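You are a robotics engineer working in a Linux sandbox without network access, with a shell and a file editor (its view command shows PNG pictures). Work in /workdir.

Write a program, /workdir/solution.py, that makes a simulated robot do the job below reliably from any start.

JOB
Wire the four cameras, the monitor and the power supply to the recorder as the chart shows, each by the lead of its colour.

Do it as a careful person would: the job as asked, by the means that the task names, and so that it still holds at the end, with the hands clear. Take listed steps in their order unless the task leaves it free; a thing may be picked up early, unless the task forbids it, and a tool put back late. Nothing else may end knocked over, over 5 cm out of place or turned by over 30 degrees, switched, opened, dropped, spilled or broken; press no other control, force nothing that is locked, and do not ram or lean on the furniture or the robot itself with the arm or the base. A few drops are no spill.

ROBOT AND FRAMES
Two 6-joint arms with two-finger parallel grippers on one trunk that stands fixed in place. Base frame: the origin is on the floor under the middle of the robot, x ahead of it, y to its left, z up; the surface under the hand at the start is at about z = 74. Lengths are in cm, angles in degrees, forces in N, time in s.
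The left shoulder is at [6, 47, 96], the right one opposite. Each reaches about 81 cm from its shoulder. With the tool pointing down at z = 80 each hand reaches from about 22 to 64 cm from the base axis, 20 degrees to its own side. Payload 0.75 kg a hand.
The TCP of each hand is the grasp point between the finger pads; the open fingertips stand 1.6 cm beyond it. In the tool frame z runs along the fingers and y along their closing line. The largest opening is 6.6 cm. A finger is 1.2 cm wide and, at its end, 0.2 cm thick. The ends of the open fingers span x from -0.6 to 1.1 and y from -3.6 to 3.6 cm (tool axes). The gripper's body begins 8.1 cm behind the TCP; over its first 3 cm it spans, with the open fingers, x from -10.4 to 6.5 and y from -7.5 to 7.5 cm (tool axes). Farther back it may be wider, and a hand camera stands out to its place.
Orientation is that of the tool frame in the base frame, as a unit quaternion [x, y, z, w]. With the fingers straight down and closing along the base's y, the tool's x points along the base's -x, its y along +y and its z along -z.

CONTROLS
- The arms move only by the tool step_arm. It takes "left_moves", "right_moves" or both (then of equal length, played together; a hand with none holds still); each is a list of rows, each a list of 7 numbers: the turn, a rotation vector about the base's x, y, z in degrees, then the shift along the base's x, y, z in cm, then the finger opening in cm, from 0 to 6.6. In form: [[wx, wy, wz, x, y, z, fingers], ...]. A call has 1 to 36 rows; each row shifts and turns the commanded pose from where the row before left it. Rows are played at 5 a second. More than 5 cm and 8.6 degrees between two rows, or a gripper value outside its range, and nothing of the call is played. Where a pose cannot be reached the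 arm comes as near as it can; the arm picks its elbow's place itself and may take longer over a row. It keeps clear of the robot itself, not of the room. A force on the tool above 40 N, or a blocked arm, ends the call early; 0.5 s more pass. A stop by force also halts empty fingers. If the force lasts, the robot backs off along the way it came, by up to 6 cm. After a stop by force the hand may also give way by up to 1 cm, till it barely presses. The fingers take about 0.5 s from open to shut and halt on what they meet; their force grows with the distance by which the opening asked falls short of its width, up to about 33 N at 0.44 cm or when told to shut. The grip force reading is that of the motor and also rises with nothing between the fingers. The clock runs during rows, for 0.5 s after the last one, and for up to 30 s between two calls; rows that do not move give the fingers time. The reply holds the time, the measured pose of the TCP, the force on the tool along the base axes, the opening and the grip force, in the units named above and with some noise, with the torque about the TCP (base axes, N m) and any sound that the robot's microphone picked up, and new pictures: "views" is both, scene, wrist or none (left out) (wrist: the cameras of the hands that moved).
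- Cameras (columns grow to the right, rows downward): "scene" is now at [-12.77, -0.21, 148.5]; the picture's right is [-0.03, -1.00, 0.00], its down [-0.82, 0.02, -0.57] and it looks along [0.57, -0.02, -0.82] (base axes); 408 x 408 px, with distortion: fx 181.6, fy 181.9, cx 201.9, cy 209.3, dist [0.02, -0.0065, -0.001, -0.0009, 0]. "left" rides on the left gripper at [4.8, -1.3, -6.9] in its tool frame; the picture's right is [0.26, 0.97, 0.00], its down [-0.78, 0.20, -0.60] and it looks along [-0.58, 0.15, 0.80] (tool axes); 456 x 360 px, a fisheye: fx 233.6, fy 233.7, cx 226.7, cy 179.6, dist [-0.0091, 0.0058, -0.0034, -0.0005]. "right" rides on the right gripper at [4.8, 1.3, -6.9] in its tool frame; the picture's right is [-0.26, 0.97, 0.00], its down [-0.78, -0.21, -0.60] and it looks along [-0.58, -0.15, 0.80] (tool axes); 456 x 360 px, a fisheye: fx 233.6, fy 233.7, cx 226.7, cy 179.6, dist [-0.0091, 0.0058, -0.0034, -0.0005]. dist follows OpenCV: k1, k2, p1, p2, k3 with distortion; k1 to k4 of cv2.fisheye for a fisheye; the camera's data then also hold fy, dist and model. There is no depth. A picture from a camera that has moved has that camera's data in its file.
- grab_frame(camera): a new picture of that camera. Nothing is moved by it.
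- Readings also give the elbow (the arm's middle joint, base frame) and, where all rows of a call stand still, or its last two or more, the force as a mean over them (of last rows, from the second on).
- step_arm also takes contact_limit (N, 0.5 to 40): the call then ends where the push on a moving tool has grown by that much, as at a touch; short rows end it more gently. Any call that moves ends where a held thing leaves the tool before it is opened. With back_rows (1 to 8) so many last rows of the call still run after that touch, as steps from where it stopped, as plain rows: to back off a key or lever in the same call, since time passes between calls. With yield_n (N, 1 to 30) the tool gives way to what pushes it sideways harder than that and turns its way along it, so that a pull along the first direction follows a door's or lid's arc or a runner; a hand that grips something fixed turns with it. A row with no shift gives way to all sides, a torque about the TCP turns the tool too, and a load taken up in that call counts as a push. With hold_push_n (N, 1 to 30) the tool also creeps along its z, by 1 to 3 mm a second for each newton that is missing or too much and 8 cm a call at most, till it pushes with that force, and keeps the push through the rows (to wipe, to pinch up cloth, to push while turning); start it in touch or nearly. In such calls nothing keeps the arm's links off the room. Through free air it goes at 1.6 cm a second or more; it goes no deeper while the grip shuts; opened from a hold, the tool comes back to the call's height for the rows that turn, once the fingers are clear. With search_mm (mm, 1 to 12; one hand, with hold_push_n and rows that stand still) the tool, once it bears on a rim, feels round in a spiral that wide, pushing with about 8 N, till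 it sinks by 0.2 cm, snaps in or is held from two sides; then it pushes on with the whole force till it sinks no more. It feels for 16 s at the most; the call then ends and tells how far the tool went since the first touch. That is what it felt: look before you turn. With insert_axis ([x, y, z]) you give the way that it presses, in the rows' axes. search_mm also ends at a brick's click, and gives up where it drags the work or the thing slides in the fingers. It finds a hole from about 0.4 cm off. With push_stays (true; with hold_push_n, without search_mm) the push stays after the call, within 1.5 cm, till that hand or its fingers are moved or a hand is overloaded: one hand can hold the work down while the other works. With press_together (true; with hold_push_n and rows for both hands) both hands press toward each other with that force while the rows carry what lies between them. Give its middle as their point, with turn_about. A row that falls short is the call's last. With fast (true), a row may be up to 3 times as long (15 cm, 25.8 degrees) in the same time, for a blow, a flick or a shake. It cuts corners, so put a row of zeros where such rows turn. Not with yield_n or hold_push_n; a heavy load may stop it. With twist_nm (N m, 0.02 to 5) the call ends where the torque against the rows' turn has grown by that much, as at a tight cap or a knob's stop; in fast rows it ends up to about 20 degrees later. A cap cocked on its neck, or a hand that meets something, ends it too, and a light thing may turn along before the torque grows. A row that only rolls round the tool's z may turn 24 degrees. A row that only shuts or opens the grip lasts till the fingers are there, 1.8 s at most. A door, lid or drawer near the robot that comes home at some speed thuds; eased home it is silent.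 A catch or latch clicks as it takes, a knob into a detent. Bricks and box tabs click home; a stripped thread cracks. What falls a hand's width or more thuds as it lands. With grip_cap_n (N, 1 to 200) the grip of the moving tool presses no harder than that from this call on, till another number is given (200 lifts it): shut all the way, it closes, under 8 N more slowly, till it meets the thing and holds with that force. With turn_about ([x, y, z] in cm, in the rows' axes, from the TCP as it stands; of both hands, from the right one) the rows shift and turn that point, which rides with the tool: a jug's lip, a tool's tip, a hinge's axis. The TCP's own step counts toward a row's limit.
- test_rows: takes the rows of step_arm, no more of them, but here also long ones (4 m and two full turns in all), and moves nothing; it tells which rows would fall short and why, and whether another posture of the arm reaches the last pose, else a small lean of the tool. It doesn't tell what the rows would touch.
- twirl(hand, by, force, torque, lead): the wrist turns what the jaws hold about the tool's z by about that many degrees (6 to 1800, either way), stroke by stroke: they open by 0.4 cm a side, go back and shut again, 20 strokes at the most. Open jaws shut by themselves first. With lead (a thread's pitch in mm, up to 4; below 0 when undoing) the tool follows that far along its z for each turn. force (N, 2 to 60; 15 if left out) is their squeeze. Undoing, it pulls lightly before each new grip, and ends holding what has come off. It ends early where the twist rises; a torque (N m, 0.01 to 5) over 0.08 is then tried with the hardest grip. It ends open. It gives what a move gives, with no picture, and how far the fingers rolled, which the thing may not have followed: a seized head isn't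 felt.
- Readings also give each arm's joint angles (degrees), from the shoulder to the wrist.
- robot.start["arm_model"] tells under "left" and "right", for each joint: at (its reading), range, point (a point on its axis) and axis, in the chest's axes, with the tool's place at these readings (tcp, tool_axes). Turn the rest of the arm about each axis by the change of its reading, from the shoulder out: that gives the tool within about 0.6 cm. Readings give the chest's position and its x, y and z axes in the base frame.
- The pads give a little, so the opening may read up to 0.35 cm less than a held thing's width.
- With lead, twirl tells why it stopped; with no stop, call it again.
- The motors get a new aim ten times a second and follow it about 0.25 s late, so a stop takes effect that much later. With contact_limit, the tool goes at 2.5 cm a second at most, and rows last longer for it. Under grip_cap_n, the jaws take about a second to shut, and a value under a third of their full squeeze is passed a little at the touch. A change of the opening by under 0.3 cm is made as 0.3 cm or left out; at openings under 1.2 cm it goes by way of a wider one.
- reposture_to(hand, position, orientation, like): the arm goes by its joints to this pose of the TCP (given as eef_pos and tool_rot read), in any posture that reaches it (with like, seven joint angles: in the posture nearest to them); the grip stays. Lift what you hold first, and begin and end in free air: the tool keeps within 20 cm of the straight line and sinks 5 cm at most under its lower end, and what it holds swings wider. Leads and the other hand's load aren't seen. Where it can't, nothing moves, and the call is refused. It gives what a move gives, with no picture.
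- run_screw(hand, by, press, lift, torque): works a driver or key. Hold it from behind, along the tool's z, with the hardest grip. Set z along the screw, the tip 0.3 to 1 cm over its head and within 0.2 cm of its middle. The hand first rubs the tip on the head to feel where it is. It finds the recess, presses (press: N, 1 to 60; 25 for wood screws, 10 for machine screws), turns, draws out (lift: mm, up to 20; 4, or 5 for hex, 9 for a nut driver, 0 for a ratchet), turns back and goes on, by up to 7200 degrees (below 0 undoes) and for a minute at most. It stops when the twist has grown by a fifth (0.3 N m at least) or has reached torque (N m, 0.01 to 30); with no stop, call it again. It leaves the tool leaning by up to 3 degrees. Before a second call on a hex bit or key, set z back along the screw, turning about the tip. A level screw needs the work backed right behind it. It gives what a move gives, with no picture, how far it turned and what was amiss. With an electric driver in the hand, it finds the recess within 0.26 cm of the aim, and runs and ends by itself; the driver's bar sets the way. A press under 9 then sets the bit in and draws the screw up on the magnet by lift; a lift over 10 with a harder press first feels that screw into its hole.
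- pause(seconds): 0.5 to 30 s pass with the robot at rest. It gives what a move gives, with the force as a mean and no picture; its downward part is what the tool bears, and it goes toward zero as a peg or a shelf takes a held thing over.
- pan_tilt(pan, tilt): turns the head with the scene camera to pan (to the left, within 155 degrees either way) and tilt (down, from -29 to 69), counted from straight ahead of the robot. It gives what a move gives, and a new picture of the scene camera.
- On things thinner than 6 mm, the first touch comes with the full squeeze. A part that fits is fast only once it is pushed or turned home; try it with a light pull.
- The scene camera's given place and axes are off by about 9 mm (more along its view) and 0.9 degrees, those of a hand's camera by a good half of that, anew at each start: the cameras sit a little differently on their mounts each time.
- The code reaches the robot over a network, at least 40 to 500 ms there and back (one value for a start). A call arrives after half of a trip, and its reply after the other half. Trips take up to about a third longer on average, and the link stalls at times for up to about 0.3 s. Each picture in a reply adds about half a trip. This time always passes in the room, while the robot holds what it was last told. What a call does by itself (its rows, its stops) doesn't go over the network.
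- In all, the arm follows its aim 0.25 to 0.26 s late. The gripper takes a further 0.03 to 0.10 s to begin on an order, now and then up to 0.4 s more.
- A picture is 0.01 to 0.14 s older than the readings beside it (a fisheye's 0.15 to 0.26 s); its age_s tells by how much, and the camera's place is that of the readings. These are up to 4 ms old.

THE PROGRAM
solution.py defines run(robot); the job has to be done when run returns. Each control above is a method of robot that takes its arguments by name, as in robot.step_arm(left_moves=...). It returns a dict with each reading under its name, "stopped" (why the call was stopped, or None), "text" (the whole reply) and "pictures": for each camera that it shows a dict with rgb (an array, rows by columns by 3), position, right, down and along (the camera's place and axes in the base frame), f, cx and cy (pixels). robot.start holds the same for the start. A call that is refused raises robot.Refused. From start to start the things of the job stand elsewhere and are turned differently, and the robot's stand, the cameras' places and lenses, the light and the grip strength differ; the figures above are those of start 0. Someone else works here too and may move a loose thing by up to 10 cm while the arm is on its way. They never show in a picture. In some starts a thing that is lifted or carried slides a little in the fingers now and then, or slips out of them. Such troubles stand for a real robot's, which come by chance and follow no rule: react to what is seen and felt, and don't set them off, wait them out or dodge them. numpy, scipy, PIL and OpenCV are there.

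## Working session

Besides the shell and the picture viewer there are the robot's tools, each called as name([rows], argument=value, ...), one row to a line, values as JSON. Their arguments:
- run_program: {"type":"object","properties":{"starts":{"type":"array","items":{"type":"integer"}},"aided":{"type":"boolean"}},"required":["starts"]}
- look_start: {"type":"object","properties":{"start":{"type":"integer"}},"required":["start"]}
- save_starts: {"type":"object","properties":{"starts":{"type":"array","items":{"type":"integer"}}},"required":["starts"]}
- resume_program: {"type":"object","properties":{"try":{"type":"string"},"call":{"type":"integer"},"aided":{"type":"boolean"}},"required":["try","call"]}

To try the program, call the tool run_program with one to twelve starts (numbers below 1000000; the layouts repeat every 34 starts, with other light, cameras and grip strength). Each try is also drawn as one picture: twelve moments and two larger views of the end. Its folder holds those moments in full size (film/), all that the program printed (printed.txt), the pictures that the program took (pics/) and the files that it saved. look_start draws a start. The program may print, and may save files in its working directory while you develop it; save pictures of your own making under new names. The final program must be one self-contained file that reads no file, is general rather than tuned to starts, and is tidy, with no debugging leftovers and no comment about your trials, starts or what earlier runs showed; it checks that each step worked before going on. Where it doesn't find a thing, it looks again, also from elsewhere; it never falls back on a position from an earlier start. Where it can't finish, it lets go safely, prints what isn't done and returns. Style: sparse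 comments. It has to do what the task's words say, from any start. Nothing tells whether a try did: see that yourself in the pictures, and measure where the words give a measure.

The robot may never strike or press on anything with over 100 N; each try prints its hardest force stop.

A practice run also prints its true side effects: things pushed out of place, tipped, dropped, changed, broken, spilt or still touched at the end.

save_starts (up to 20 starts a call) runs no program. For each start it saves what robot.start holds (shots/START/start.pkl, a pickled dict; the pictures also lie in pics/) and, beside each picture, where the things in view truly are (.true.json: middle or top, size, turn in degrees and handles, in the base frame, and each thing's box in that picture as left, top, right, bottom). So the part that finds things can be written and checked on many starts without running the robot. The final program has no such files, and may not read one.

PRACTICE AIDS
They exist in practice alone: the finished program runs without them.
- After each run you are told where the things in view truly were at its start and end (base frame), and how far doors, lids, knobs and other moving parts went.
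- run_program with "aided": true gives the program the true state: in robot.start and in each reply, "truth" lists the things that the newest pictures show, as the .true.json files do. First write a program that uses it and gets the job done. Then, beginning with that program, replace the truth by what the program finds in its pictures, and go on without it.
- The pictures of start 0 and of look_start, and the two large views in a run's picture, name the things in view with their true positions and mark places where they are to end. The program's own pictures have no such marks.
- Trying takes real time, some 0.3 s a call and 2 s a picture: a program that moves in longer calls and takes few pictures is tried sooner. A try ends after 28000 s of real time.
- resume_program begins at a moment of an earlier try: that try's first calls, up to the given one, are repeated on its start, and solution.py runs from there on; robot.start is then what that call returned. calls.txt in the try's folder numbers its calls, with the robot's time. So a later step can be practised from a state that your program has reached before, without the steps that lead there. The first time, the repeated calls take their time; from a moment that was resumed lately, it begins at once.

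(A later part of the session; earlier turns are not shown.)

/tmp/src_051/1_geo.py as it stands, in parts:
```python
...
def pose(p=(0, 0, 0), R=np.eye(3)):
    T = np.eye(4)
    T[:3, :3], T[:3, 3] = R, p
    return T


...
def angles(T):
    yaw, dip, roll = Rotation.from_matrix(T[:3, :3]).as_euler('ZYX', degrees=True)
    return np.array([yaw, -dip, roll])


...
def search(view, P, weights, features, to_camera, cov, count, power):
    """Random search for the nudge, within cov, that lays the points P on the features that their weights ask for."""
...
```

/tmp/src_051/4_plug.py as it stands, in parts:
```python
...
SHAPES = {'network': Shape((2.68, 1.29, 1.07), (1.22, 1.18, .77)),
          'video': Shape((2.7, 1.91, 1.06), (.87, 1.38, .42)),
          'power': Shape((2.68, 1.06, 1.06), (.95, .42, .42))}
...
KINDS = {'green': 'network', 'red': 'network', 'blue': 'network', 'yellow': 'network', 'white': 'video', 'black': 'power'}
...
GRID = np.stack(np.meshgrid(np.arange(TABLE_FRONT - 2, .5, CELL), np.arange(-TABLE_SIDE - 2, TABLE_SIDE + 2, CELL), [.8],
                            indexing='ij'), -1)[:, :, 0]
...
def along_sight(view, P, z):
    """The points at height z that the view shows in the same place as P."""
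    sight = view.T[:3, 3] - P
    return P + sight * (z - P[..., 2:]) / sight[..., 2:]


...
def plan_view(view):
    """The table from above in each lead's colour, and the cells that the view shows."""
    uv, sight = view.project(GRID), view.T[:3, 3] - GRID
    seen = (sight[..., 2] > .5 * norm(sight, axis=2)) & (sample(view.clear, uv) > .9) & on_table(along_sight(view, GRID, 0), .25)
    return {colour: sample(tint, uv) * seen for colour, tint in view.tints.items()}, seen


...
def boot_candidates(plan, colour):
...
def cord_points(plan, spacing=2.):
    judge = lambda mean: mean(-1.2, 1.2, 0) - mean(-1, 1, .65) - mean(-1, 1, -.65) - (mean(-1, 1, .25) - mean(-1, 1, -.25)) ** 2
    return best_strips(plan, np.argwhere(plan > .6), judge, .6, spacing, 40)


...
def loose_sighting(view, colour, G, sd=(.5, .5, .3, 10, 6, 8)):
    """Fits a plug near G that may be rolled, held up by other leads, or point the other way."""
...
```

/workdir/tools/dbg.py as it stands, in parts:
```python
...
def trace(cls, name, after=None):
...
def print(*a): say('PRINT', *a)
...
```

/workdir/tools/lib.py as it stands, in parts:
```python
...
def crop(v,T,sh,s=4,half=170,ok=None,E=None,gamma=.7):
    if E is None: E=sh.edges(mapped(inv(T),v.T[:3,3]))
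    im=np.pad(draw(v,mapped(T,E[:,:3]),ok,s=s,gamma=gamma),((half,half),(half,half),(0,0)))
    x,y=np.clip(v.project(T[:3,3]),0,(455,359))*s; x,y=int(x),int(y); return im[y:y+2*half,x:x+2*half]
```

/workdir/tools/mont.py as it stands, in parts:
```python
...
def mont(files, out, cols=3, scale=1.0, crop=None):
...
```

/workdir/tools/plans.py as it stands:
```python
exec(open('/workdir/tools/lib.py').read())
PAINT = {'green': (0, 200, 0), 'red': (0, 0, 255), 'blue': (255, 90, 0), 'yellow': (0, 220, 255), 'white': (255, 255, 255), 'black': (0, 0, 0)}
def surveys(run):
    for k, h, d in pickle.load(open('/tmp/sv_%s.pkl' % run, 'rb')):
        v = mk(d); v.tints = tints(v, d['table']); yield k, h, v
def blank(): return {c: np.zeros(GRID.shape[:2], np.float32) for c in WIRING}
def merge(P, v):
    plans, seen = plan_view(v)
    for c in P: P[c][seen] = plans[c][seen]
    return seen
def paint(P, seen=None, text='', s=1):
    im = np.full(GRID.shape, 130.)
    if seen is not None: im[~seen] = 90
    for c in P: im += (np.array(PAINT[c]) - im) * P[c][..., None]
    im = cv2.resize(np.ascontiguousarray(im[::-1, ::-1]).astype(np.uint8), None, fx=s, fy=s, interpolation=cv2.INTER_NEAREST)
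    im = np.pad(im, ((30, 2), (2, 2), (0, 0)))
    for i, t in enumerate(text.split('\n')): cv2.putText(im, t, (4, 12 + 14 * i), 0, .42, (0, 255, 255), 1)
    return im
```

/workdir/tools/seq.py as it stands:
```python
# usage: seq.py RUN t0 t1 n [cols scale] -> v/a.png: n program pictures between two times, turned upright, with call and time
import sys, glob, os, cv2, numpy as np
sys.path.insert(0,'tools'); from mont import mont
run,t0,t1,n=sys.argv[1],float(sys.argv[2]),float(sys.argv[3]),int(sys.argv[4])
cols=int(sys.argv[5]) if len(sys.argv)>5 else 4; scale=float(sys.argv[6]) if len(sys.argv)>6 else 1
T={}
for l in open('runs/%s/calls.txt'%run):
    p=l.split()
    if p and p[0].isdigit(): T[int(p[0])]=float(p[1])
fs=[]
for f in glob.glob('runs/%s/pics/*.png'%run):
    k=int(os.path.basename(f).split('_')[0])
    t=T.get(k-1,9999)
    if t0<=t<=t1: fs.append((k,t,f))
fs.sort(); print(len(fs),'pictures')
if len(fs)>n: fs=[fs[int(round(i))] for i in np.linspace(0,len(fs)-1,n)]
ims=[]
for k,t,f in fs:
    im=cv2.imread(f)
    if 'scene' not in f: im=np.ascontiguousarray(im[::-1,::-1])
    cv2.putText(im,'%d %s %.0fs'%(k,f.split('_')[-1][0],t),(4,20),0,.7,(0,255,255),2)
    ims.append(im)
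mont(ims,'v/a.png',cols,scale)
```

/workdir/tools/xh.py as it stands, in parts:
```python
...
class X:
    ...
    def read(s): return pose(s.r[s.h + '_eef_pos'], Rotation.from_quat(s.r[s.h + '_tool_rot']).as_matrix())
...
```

View /workdir/v/a.png

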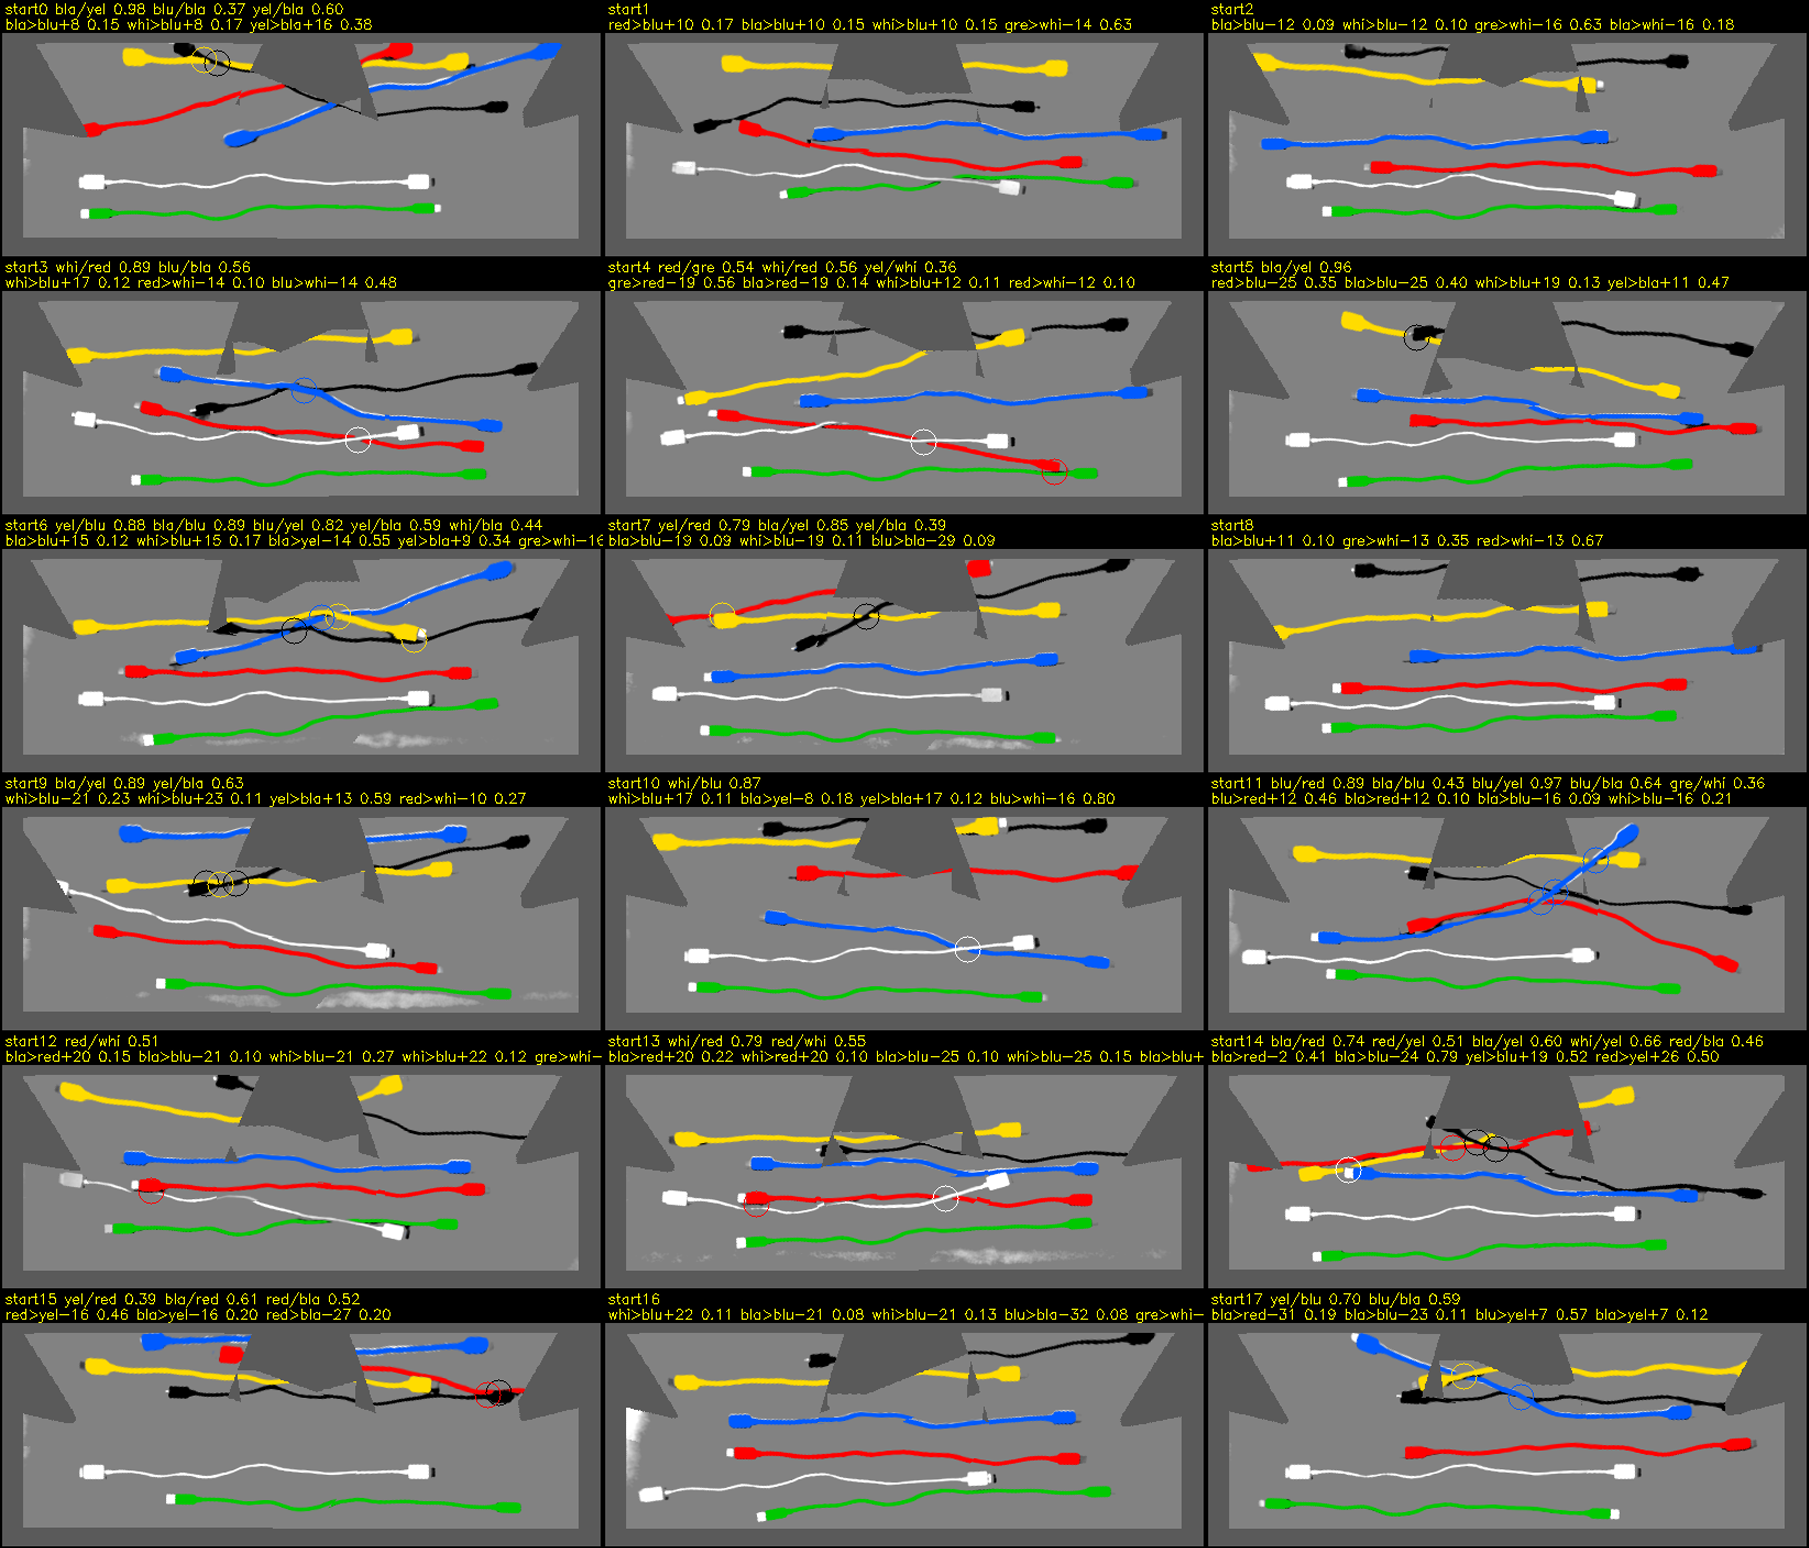

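```bash
cd /workdir && python3 tools/seq.py 051_start114 380 1380 36 6 .66
```

```text
120 pictures
```

View /workdir/v/a.png

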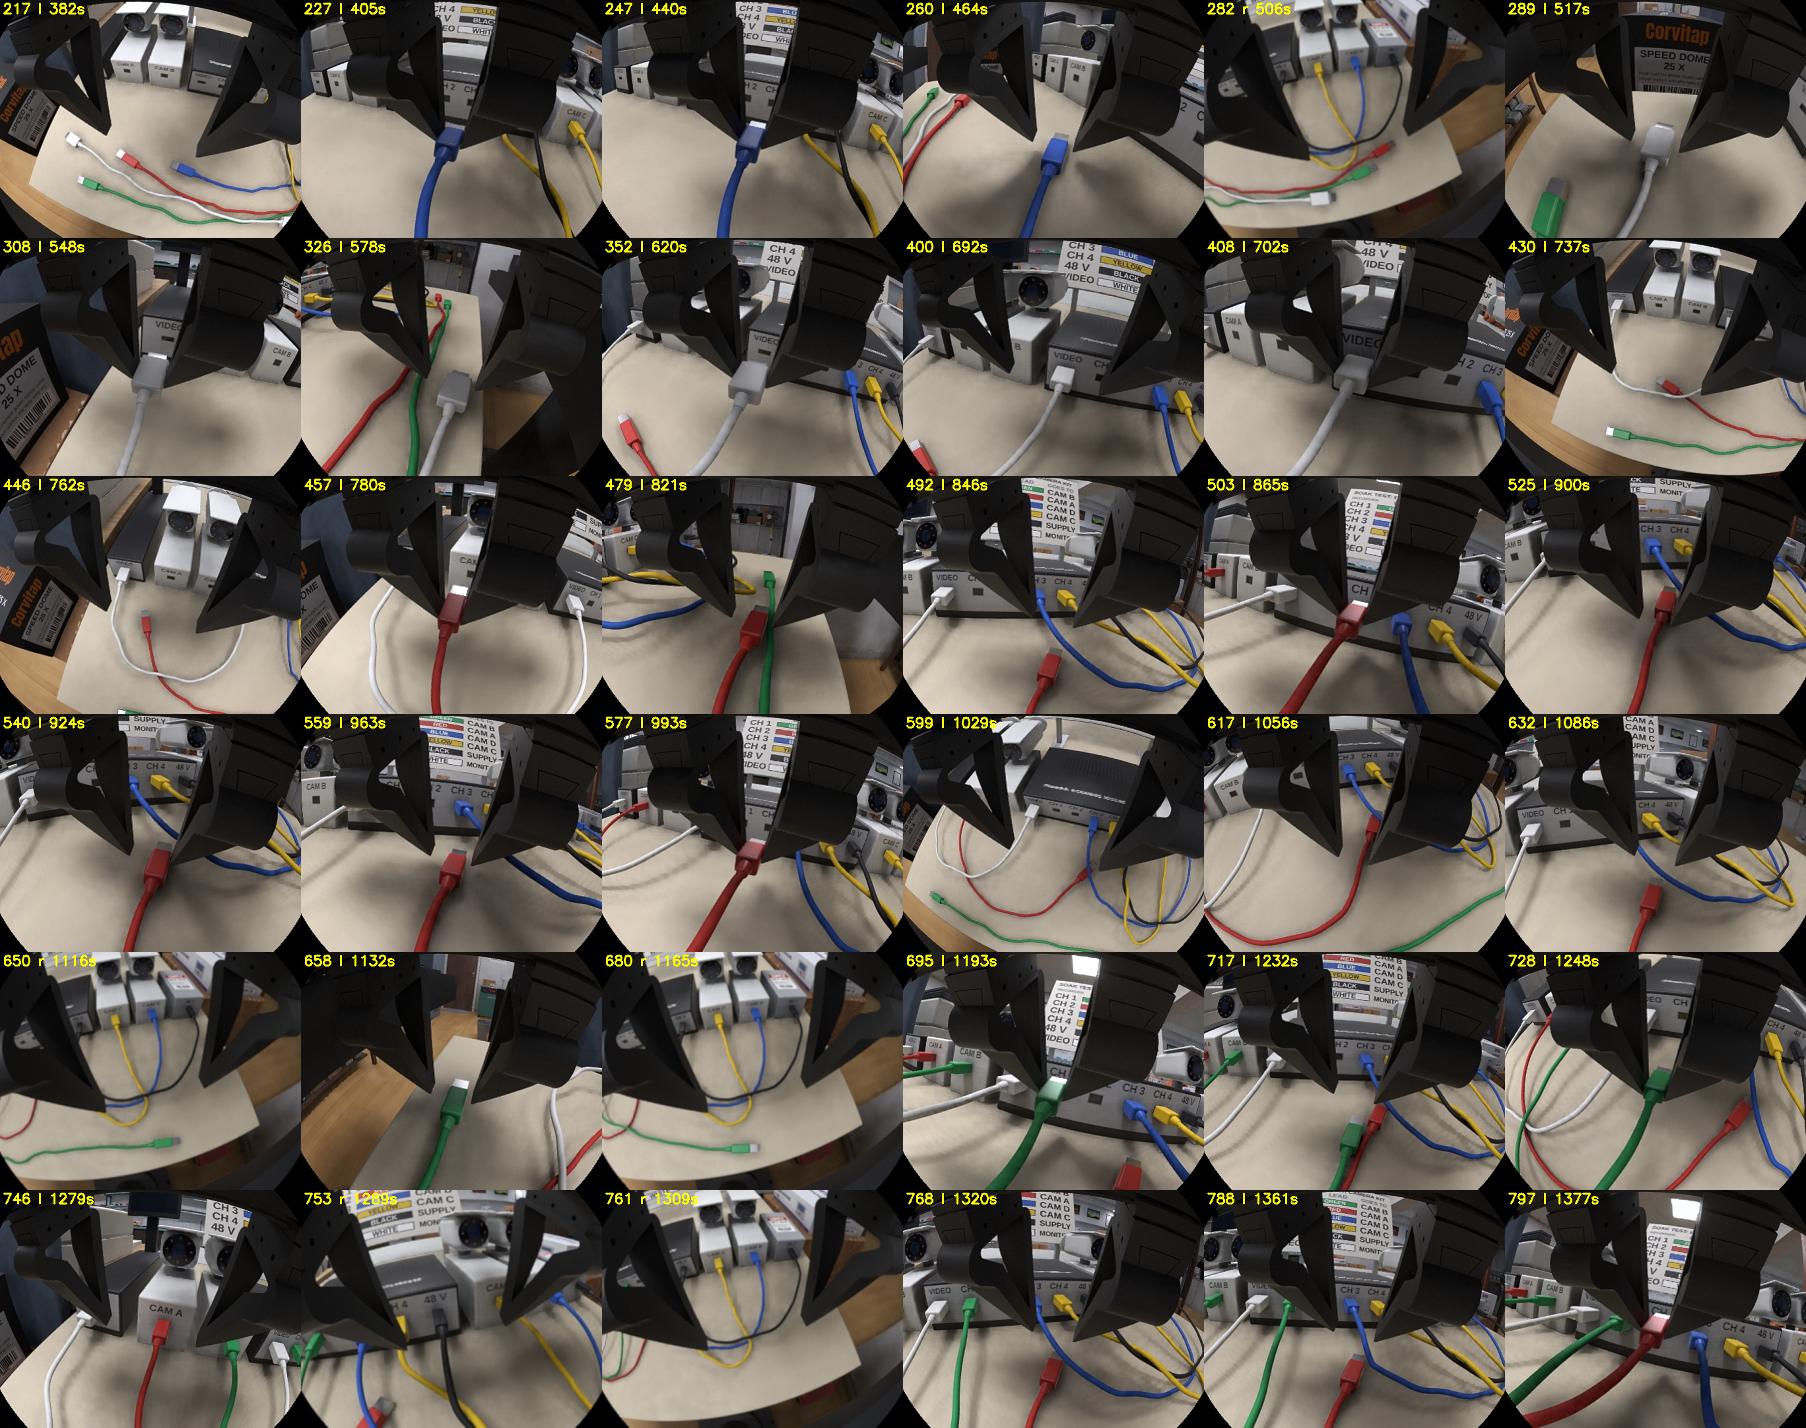

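```bash
cd /workdir && cat > /tmp/p3.py <<'EOF'
exec(open('/workdir/tools/plans.py').read())
run,colour,lo,hi=sys.argv[1],sys.argv[2],int(sys.argv[3]),int(sys.argv[4]); ims=[]
for k,h,v in surveys(run):
    if not lo<=k<=hi: continue
    P,seen=plan_view(v); out=[]
    for G in boot_candidates(P[colour],colour):
        s=loose_sighting(v,colour,pose(along_sight(v,G[:3,3],.6),G[:3,:3]))
        out.append('cand %s %d -> %s %s sc %.2f m %.2f f %.2f s %.2f sh %.2f'%(G[:2,3].round(1),angles(G)[0],s.T[:3,3].round(1),angles(s.T).round(),s.score,s.match,s.filled,s.spilt,s.shown))
        im=crop(v,s.T,SHAPES[KINDS[colour]],5,110)[::-1,::-1].copy(); cv2.putText(im,'%d %.2f'%(k,s.score),(4,16),0,.5,(0,255,255),1); ims.append(im)
    print(k,h,v.T[:3,3].round(),v.edges,'cord',len(cord_points(P[colour])),out)
if ims: mont(ims,'v/a.png',8)
EOF
python3 /tmp/p3.py 051_start113 green 435 560; python3 tools/seq.py 051_start113 870 1330 1 >/dev/null; python3 /tmp/p3.py 051_start113 green 435 560 > /dev/null
```

```text
462 left [-15.  13.  25.] 79 cord 3 ['cand [-12.2  -6.3] -20 -> [-12.4  -6.1   0.6] [-16.   0.  12.] sc 0.87 m 0.90 f 0.87 s 0.00 sh 1.00', 'cand [-15.1  -5.1] 140 -> [-14.9  -5.1   0.5] [155.   9. -60.] sc 0.71 m 0.78 f 0.75 s 0.02 sh 1.00']
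487 left [-24.  16.  26.] 102 cord 5 ['cand [-12.4  -6.6] -20 -> [-12.4  -6.6   0.5] [-14.  -0.   3.] sc 0.85 m 0.75 f 0.96 s 0.00 sh 0.90', 'cand [-15.2  -5.6] -179 -> [-13.8  -4.    3.2] [166.  -1. -11.] sc 0.66 m 0.77 f 0.78 s 0.00 sh 1.00']
490 right [-24. -17.  24.] 72 cord 5 []
503 right [-22.  -0.  25.] 148 cord 5 ['cand [-12.4  -5.6] -20 -> [-12.4  -5.6   0.5] [-22.   5.  -3.] sc 0.90 m 0.84 f 1.00 s 0.02 sh 1.00']
519 right [-22.   1.  26.] 153 cord 4 ['cand [-17.3  -6.9] -20 -> [-17.7  -6.5   2.1] [-20.   8. -74.] sc 0.95 m 0.92 f 1.00 s 0.00 sh 1.00']
522 left [-21.  19.  24.] 85 cord 1 ['cand [-16.9  -6.8] -29 -> [-17.8  -4.7   3.3] [-27.  -2. -68.] sc 0.92 m 1.00 f 0.91 s 0.04 sh 0.33']
524 left [-14.  24.  25.] 50 cord 0 []
526 left [-23.  23.  24.] 91 cord 0 []
528 left [-14.  13.  25.] 64 cord 0 ['cand [-17.2  -6.9] -40 -> [-17.3  -5.6   2.7] [-28.  -2.  22.] sc 0.95 m 0.97 f 1.00 s 0.01 sh 0.58']
530 left [-24.   8.  24.] 134 cord 4 ['cand [-17.   -7.2] -20 -> [-17.3  -7.2   0.8] [-19.   7.  23.] sc 0.90 m 0.89 f 1.00 s 0.01 sh 1.00']
533 right [-14.  -8.  24.] 74 cord 0 ['cand [-17.6  -6.5] -20 -> [-17.7  -6.5   0.9] [-21.   3. -59.] sc 0.94 m 0.90 f 1.00 s 0.00 sh 1.00']
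535 right [-23.  -8.  24.] 117 cord 4 ['cand [-17.2  -6.8] -20 -> [-18.1  -6.6   3.2] [-19.   1. -72.] sc 0.98 m 0.98 f 1.00 s 0.00 sh 1.00']
537 right [-14. -24.  24.] 41 cord 0 ['cand [-17.9  -6. ] -20 -> [-17.7  -5.9   0.6] [-18.   5. -71.] sc 0.91 m 0.84 f 1.00 s 0.00 sh 1.00']
540 right [-23. -24.  25.] 58 cord 3 ['cand [-17.5  -6. ] -9 -> [-17.4  -5.9   0.6] [-10.  -5.  45.] sc 0.94 m 0.95 f 1.00 s 0.00 sh 1.00']
553 right [-23.   8.  26.] 175 cord 1 ['cand [-23.6  -2.4] -40 -> [-23.7  -2.4   0.6] [-41.   1. -12.] sc 0.92 m 0.85 f 1.00 s 0.00 sh 1.00']
555 right [-13.   0.  23.] 104 cord 0 []
557 right [-24.   5.  24.] 154 cord 2 ['cand [-23.8  -2.3] -40 -> [-23.7  -2.    1.7] [-39.   1.  68.] sc 0.98 m 0.96 f 1.00 s 0.00 sh 1.00']
559 right [-13.  -8.  24.] 69 cord 0 []
```

View /workdir/v/a.png

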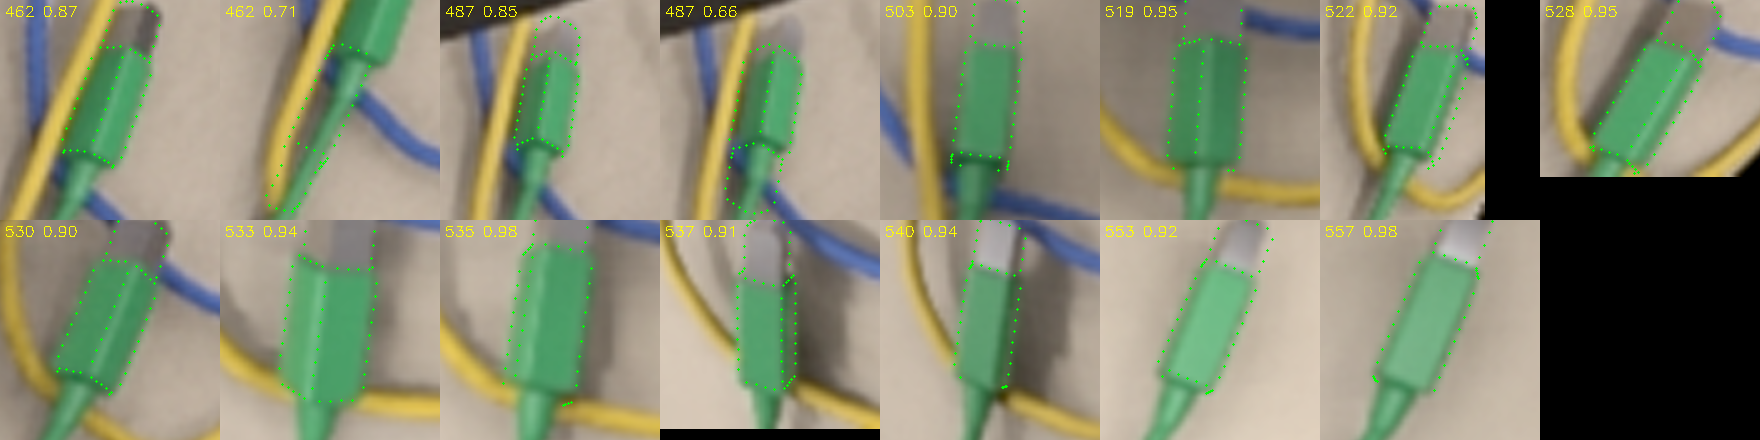

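```bash
cd /workdir && for r in 037_start31 038_start31 046_start65 046_start31; do echo "#### $r"; grep -E "white|PRINT" runs/$r/trace.txt | grep -vE "fit v|view " | cut -c1-170 | head -24; done; cat > /tmp/p4.py <<'EOF'
exec(open('/workdir/tools/plans.py').read())
ims=[]
for run in ('037_start31','038_start31','046_start65','046_start31'):
    P=blank(); S=np.zeros(GRID.shape[:2],bool)
    for i,(k,h,v) in enumerate(surveys(run)):
        S|=merge(P,v)
        if i in (1,4,8): ims.append(paint(P,S,'%s %d'%(run,k)))
        if i==8: break
mont(ims,'v/a.png',3,1.1)
EOF
python3 /tmp/p4.py
```

```text
#### 037_start31
 20   39 next_lead ((blue black yellow red white green)) -> (blue (CAM D CH 3))
 88  188 next_lead ((black yellow red white green)) -> (black (supply 48 V))
 96  203 PRINT supply: the grip on the black lead is 0.96 cm wide
154  319 PRINT 48 V: the black plug does not show clearly in the fingers
202  408 PRINT 48 V: the black plug sits badly in the fingers
257  504 next_lead ((yellow red white green)) -> (yellow (CAM C CH 4))
286  606 PRINT CAM C: the yellow plug is not where it seemed to be
312  678 PRINT CAM C: the grip on the yellow lead is 1.08 cm wide
324  704 PRINT CAM C: the grip on the yellow plug is 1.08 cm wide
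346  756 PRINT CAM C: there is no room for the hand
358  786 PRINT CAM C: the grip on the yellow plug is 1.08 cm wide
410  910 next_lead ((red white green)) -> (red (CAM A CH 2))
461 1012 next_lead ((white green)) -> (white (monitor VIDEO))
461 1012 == advance white monitor 0
481 1047 find (white monitor) -> None
481 1047 !! shift (white None monitor) the white lead is not in sight
481 1047 PRINT monitor: the white lead is not in sight
481 1047 == advance white monitor 1
501 1081 find (white monitor) -> None
501 1081 !! shift (white None monitor) the white lead is not in sight
501 1081 PRINT monitor: the white lead is not in sight
501 1081 == advance white VIDEO 0
520 1112 find (white VIDEO) -> None
520 1112 !! shift (white None VIDEO) the white lead is not in sight
#### 038_start31
 20   38 next_lead ((blue black yellow red white green)) -> white
 20   38 == advance white monitor 0
 22   41 find (white monitor) -> [-17.58 28.18 0.26 | 78 1 -10]
 22   41 direct (white [-17.58 28.18 0.26 | 78 1 -10] monitor 9) -> <left p12 l0 f0 s-0.3 o3.2>
 30   57 pick (white [-17.58 28.18 0.26 | 78 1 -10] <left p12 l0 f0 s-0.3 o3.2>) -> held 1.90
 64  120 !! plug_in (held 1.90 monitor False) the white plug sits badly in the fingers
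 68  129 PRINT monitor: the white plug sits badly in the fingers
 68  129 == advance white monitor 1
 87  160 find (white monitor) -> None
 87  160 !! shift (white None monitor) the white lead is not in sight
 87  160 PRINT monitor: the white lead is not in sight
 87  160 == advance white VIDEO 0
106  190 find (white VIDEO) -> None
106  190 !! shift (white None VIDEO) the white lead is not in sight
106  190 PRINT VIDEO: the white lead is not in sight
106  190 == advance white VIDEO 1
126  225 find (white VIDEO) -> None
126  225 !! shift (white None VIDEO) the white lead is not in sight
126  225 PRINT VIDEO: the white lead is not in sight
141  258 PRINT CAM D: the grip on the blue lead is 0.00 cm wide
148  284 PRINT CAM D: there is no room for the hand
159  309 PRINT CAM D: the grip on the blue lead is 0.00 cm wide
333  677 PRINT CH 4: the left hand was held up
343  705 PRINT CH 4: the left hand was held up
#### 046_start65
 20   40 swing (white [-27.20 -8.10 0.80 | -100 -0 0]) -> ((-12 -8.66) (-74.61))
 20   40 relocation (white [-27.20 -8.10 0.80 | -100 -0 0] VIDEO 0 False) -> (<left p5 l0 f180 s0.0 o2.0> [-21.95 4.20 0.30 | -110 -0 0] [-11.50 -8.00 0.57 | -75 -0 0] [-
 31   62 shift (white None VIDEO) -> None
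 33   66 secure ((blue black yellow red white green)) -> None
103  216 secure ((black yellow red white green)) -> None
123  258 PRINT the black plug is not where it seemed to be
131  278 PRINT the black plug is not where it seemed to be
202  428 secure ((yellow red white green)) -> None
241  526 PRINT the right hand was held up
263  576 PRINT the yellow plug sits badly in the fingers
289  634 PRINT the grip on the yellow plug is 1.09 cm wide
322  716 PRINT the yellow plug sits badly in the fingers
361  807 secure ((red white green)) -> None
412  912 secure ((white green)) -> None
412  912 == advance white monitor 0
415  920 find (white monitor) -> [-17.35 11.19 0.75 | 91 -1 -19]
415  920 direct (white [-17.35 11.19 0.75 | 91 -1 -19] monitor 9) -> <left p12 l0 f0 s-0.3 o3.2>
422  941 pick (white [-17.35 11.19 0.75 | 91 -1 -19] <left p12 l0 f0 s-0.3 o3.2>) -> held 1.90
424  947 !! plug_in (held 1.90 monitor False) the white plug sits badly in the fingers
428  957 PRINT the white plug sits badly in the fingers
428  957 == advance white monitor 1
430  961 find (white monitor) -> [-8.94 31.55 0.64 | 41 -0 0]
430  961 direct (white [-8.94 31.55 0.64 | 41 -0 0] monitor 9) -> <left p12 l0 f0 s-0.3 o3.2>
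437  973 pick (white [-8.94 31.55 0.64 | 41 -0 0] <left p12 l0 f0 s-0.3 o3.2>) -> held 1.88
#### 046_start31
 20   38 swing (white [-27.20 -8.10 0.80 | -100 -0 0]) -> ((-12 -8.66) (-74.61))
 20   38 relocation (white [-27.20 -8.10 0.80 | -100 -0 0] VIDEO 0 False) -> (<left p5 l0 f180 s0.0 o1.5> [-22.25 3.45 0.30 | -120 -0 0] [-11.50 -8.00 0.57 | -75 -0 0] [-
 31   58 shift (white None VIDEO) -> None
 33   62 secure ((blue black yellow red white green)) -> None
 97  201 secure ((black yellow red white green)) -> None
163  329 secure ((yellow red white green)) -> None
220  456 PRINT the yellow plug sits badly in the fingers
255  520 PRINT the yellow plug sits badly in the fingers
296  596 swing (white [-25.70 -11.70 0.80 | -170 -0 0]) -> ((-12 -15.02) (-117.24))
296  596 relocation (white [-25.70 -11.70 0.80 | -170 -0 0] VIDEO 0 False) -> (<right p5 l0 f180 s0.0 o1.5> [-23.30 -10.95 0.30 | -160 -0 0] [-11.50 -16.00 0.57 | -117 -0
309  619 shift (white None VIDEO) -> None
311  623 swing (white [-26.45 -9.30 0.80 | -150 -0 0]) -> ((-12 -19.11) (-90.16))
311  623 relocation (white [-26.45 -9.30 0.80 | -150 -0 0] VIDEO 0 False) -> (<left p5 l0 f0 s0.0 o2.0> [-24.35 -8.40 0.30 | -160 -0 0] [-10.00 -14.00 0.57 | -90 -0 0] [-
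324  651 shift (white None VIDEO) -> None
326  655 secure ((red white green)) -> None
377  752 secure ((white green)) -> None
377  752 == advance white monitor 0
382  761 find (white monitor) -> [-4.95 1.40 0.29 | 5 -14 86]
382  761 direct (white [-4.95 1.40 0.29 | 5 -14 86] monitor 9) -> None
382  761 relocation (white [-4.95 1.40 0.29 | 5 -14 86] monitor 0 True) -> (<left p5 l0 f0 s-2.6 o1.5> [-4.95 1.40 0.29 | 5 -14 86] [-8.50 4.00 0.57 | 5 -0 0] [-10.76 3.8
384  767 !! take (<left p5 l0 f0 s-2.6 o1.5> [-4.95 1.40 0.29 | 5 -14 86] ) the white plug is not where it seemed to be
384  767 PRINT the white plug is not where it seemed to be
386  774 == advance white monitor 1
412  827 find (white monitor) -> None
```

View /workdir/v/a.png

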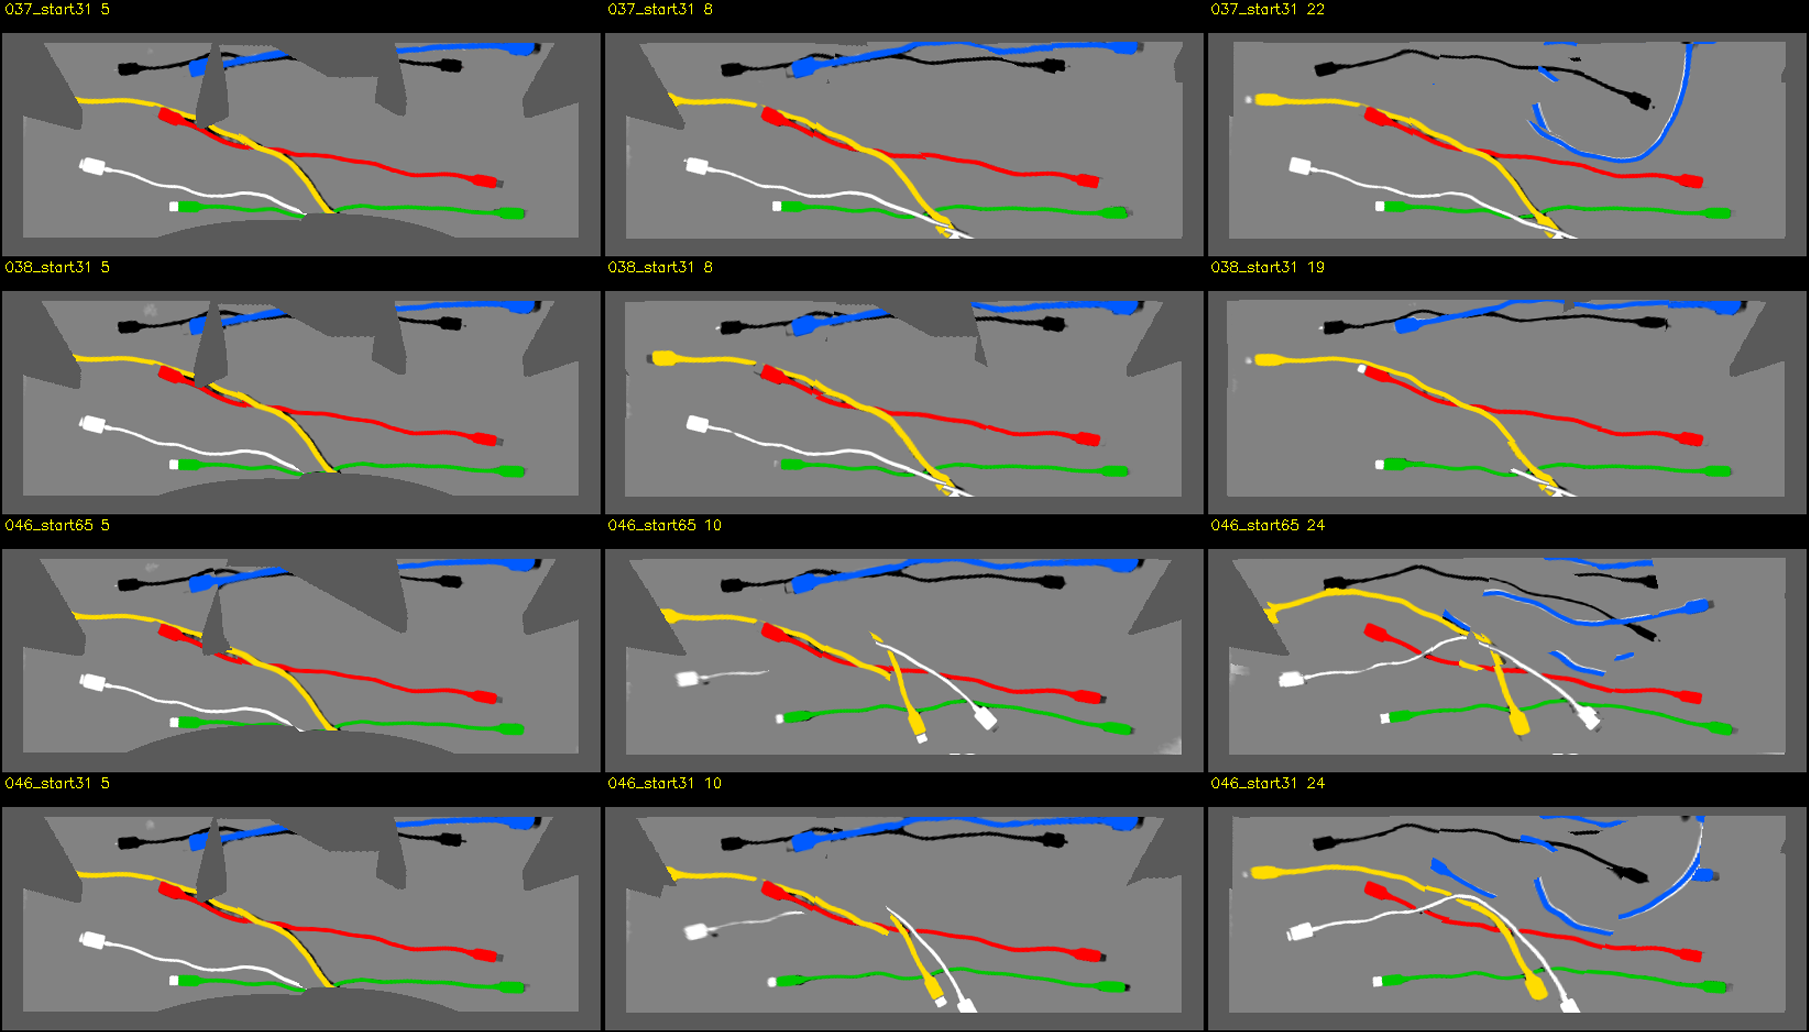

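```bash
cd /workdir && cat > /tmp/rl.py <<'EOF'
import glob,re
for f in sorted(glob.glob('runs/03[8]*/trace.txt')+glob.glob('runs/04[06]*/trace.txt')):
    L=open(f).read().split('\n')
    for i,l in enumerate(L):
        m=re.search(r'relocation \((\w+) (\[.*?\]) (.*?) 90 True\) -> \((<.*?>) (\[.*?\]) (\[.*?\]) (\[.*?\])',l)
        if m:
            nxt=[x for x in L[i+1:i+60] if re.search(r'!!| pick \(| take \(',x)][:3]
            print(f[5:-10],l[:8],m.group(1),m.group(2),m.group(4),'N' if m.group(5)==m.group(2) else 'C','->',m.group(6),m.group(7).split('|')[1],'::',' / '.join(re.sub(r'.*(width \S+|held \S+|\) the.*).*',r'\1',x)[-36:] for x in nxt))
EOF
python3 /tmp/rl.py
```

```text
038_start12 330  725 red [-9.35 -4.34 0.68 | -36 -1 -1] <left p5 l-19 f0 s0.0 o2.0> C -> [-13.00 0.00 0.57 | -36 -0 0]  136 -3 128] :: width 0.35 / width 1.29 / held 1.29
038_start4 195  358 red [-16.50 23.52 0.51 | 77 -2 -7] <left p5 l26 f180 s-2.6 o2.0> N -> [-13.00 26.00 0.57 | 77 -0 0]  73 -3 128] :: width 0.59 / width 1.29 / held 1.29
040_start31 767 1746 red [-21.88 -11.96 0.23 | -115 -5 -79] <left p5 l-26 f0 s0.0 o2.0> C -> [-14.50 -8.00 0.57 | -115 -0 0]  66 -3 128] :: width 0.34 / width 0.00 / grip on the red lead is 0.00 cm wide
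046_start31 447  903 white [-8.43 2.55 3.00 | 10 5 -54] <left p5 l26 f0 s0.0 o2.0> C -> [-10.00 6.00 0.57 | 10 -0 0]  -156 -3 -128] :: width 0.02 / ip on the white lead is 0.02 cm wide / te lead is not where it seemed to be
046_start31 459  926 white [-7.57 2.69 0.49 | 4 -1 86] <left p5 l26 f0 s0.0 o2.0> C -> [-8.50 4.00 0.57 | 4 -0 0]  -176 -3 -128] :: te lead is not where it seemed to be / width 0.00 / ip on the white lead is 0.00 cm wide
046_start31 468  944 white [-7.80 2.53 2.50 | 4 4 93] <left p5 l26 f0 s0.0 o2.0> C -> [-8.50 4.00 0.57 | 4 -0 0]  -176 -3 -128] :: width 0.00 / ip on the white lead is 0.00 cm wide / te lead is not where it seemed to be
046_start31 481  967 white [-7.69 2.48 0.27 | 4 -13 90] <left p20 l26 f180 s0.0 o2.0> C -> [-8.50 12.00 0.57 | 4 -0 0]  -16 0 130] :: te lead is not where it seemed to be / te lead is not where it seemed to be / te lead is not where it seemed to be
046_start31 492  998 white [-7.87 2.57 1.41 | 4 -5 92] <left p5 l-19 f180 s0.0 o2.0> C -> [-10.00 6.00 0.57 | 4 -0 0]  14 -3 -128] :: te lead is not where it seemed to be / te lead is not where it seemed to be
046_start6 154  298 yellow [-5.18 -19.60 0.52 | -46 2 19] <right p5 l33 f180 s0.0 o2.0> C -> [-13.00 -20.00 0.57 | -46 -0 0]  -94 -3 128] :: width 0.29 / width 1.30 / held 1.30
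046_start65 293  643 yellow [-11.66 -29.65 0.56 | -95 -0 -2] <right p5 l-19 f180 s0.0 o1.5> C -> [-14.50 -30.00 0.57 | -95 -0 0]  -86 -3 -128] :: width 0.42 / width 1.29 / held 1.29
```

```bash
cd /workdir && python3 tools/seq.py 051_start140 392 640 30 6 .66
```

```text
24 pictures
```

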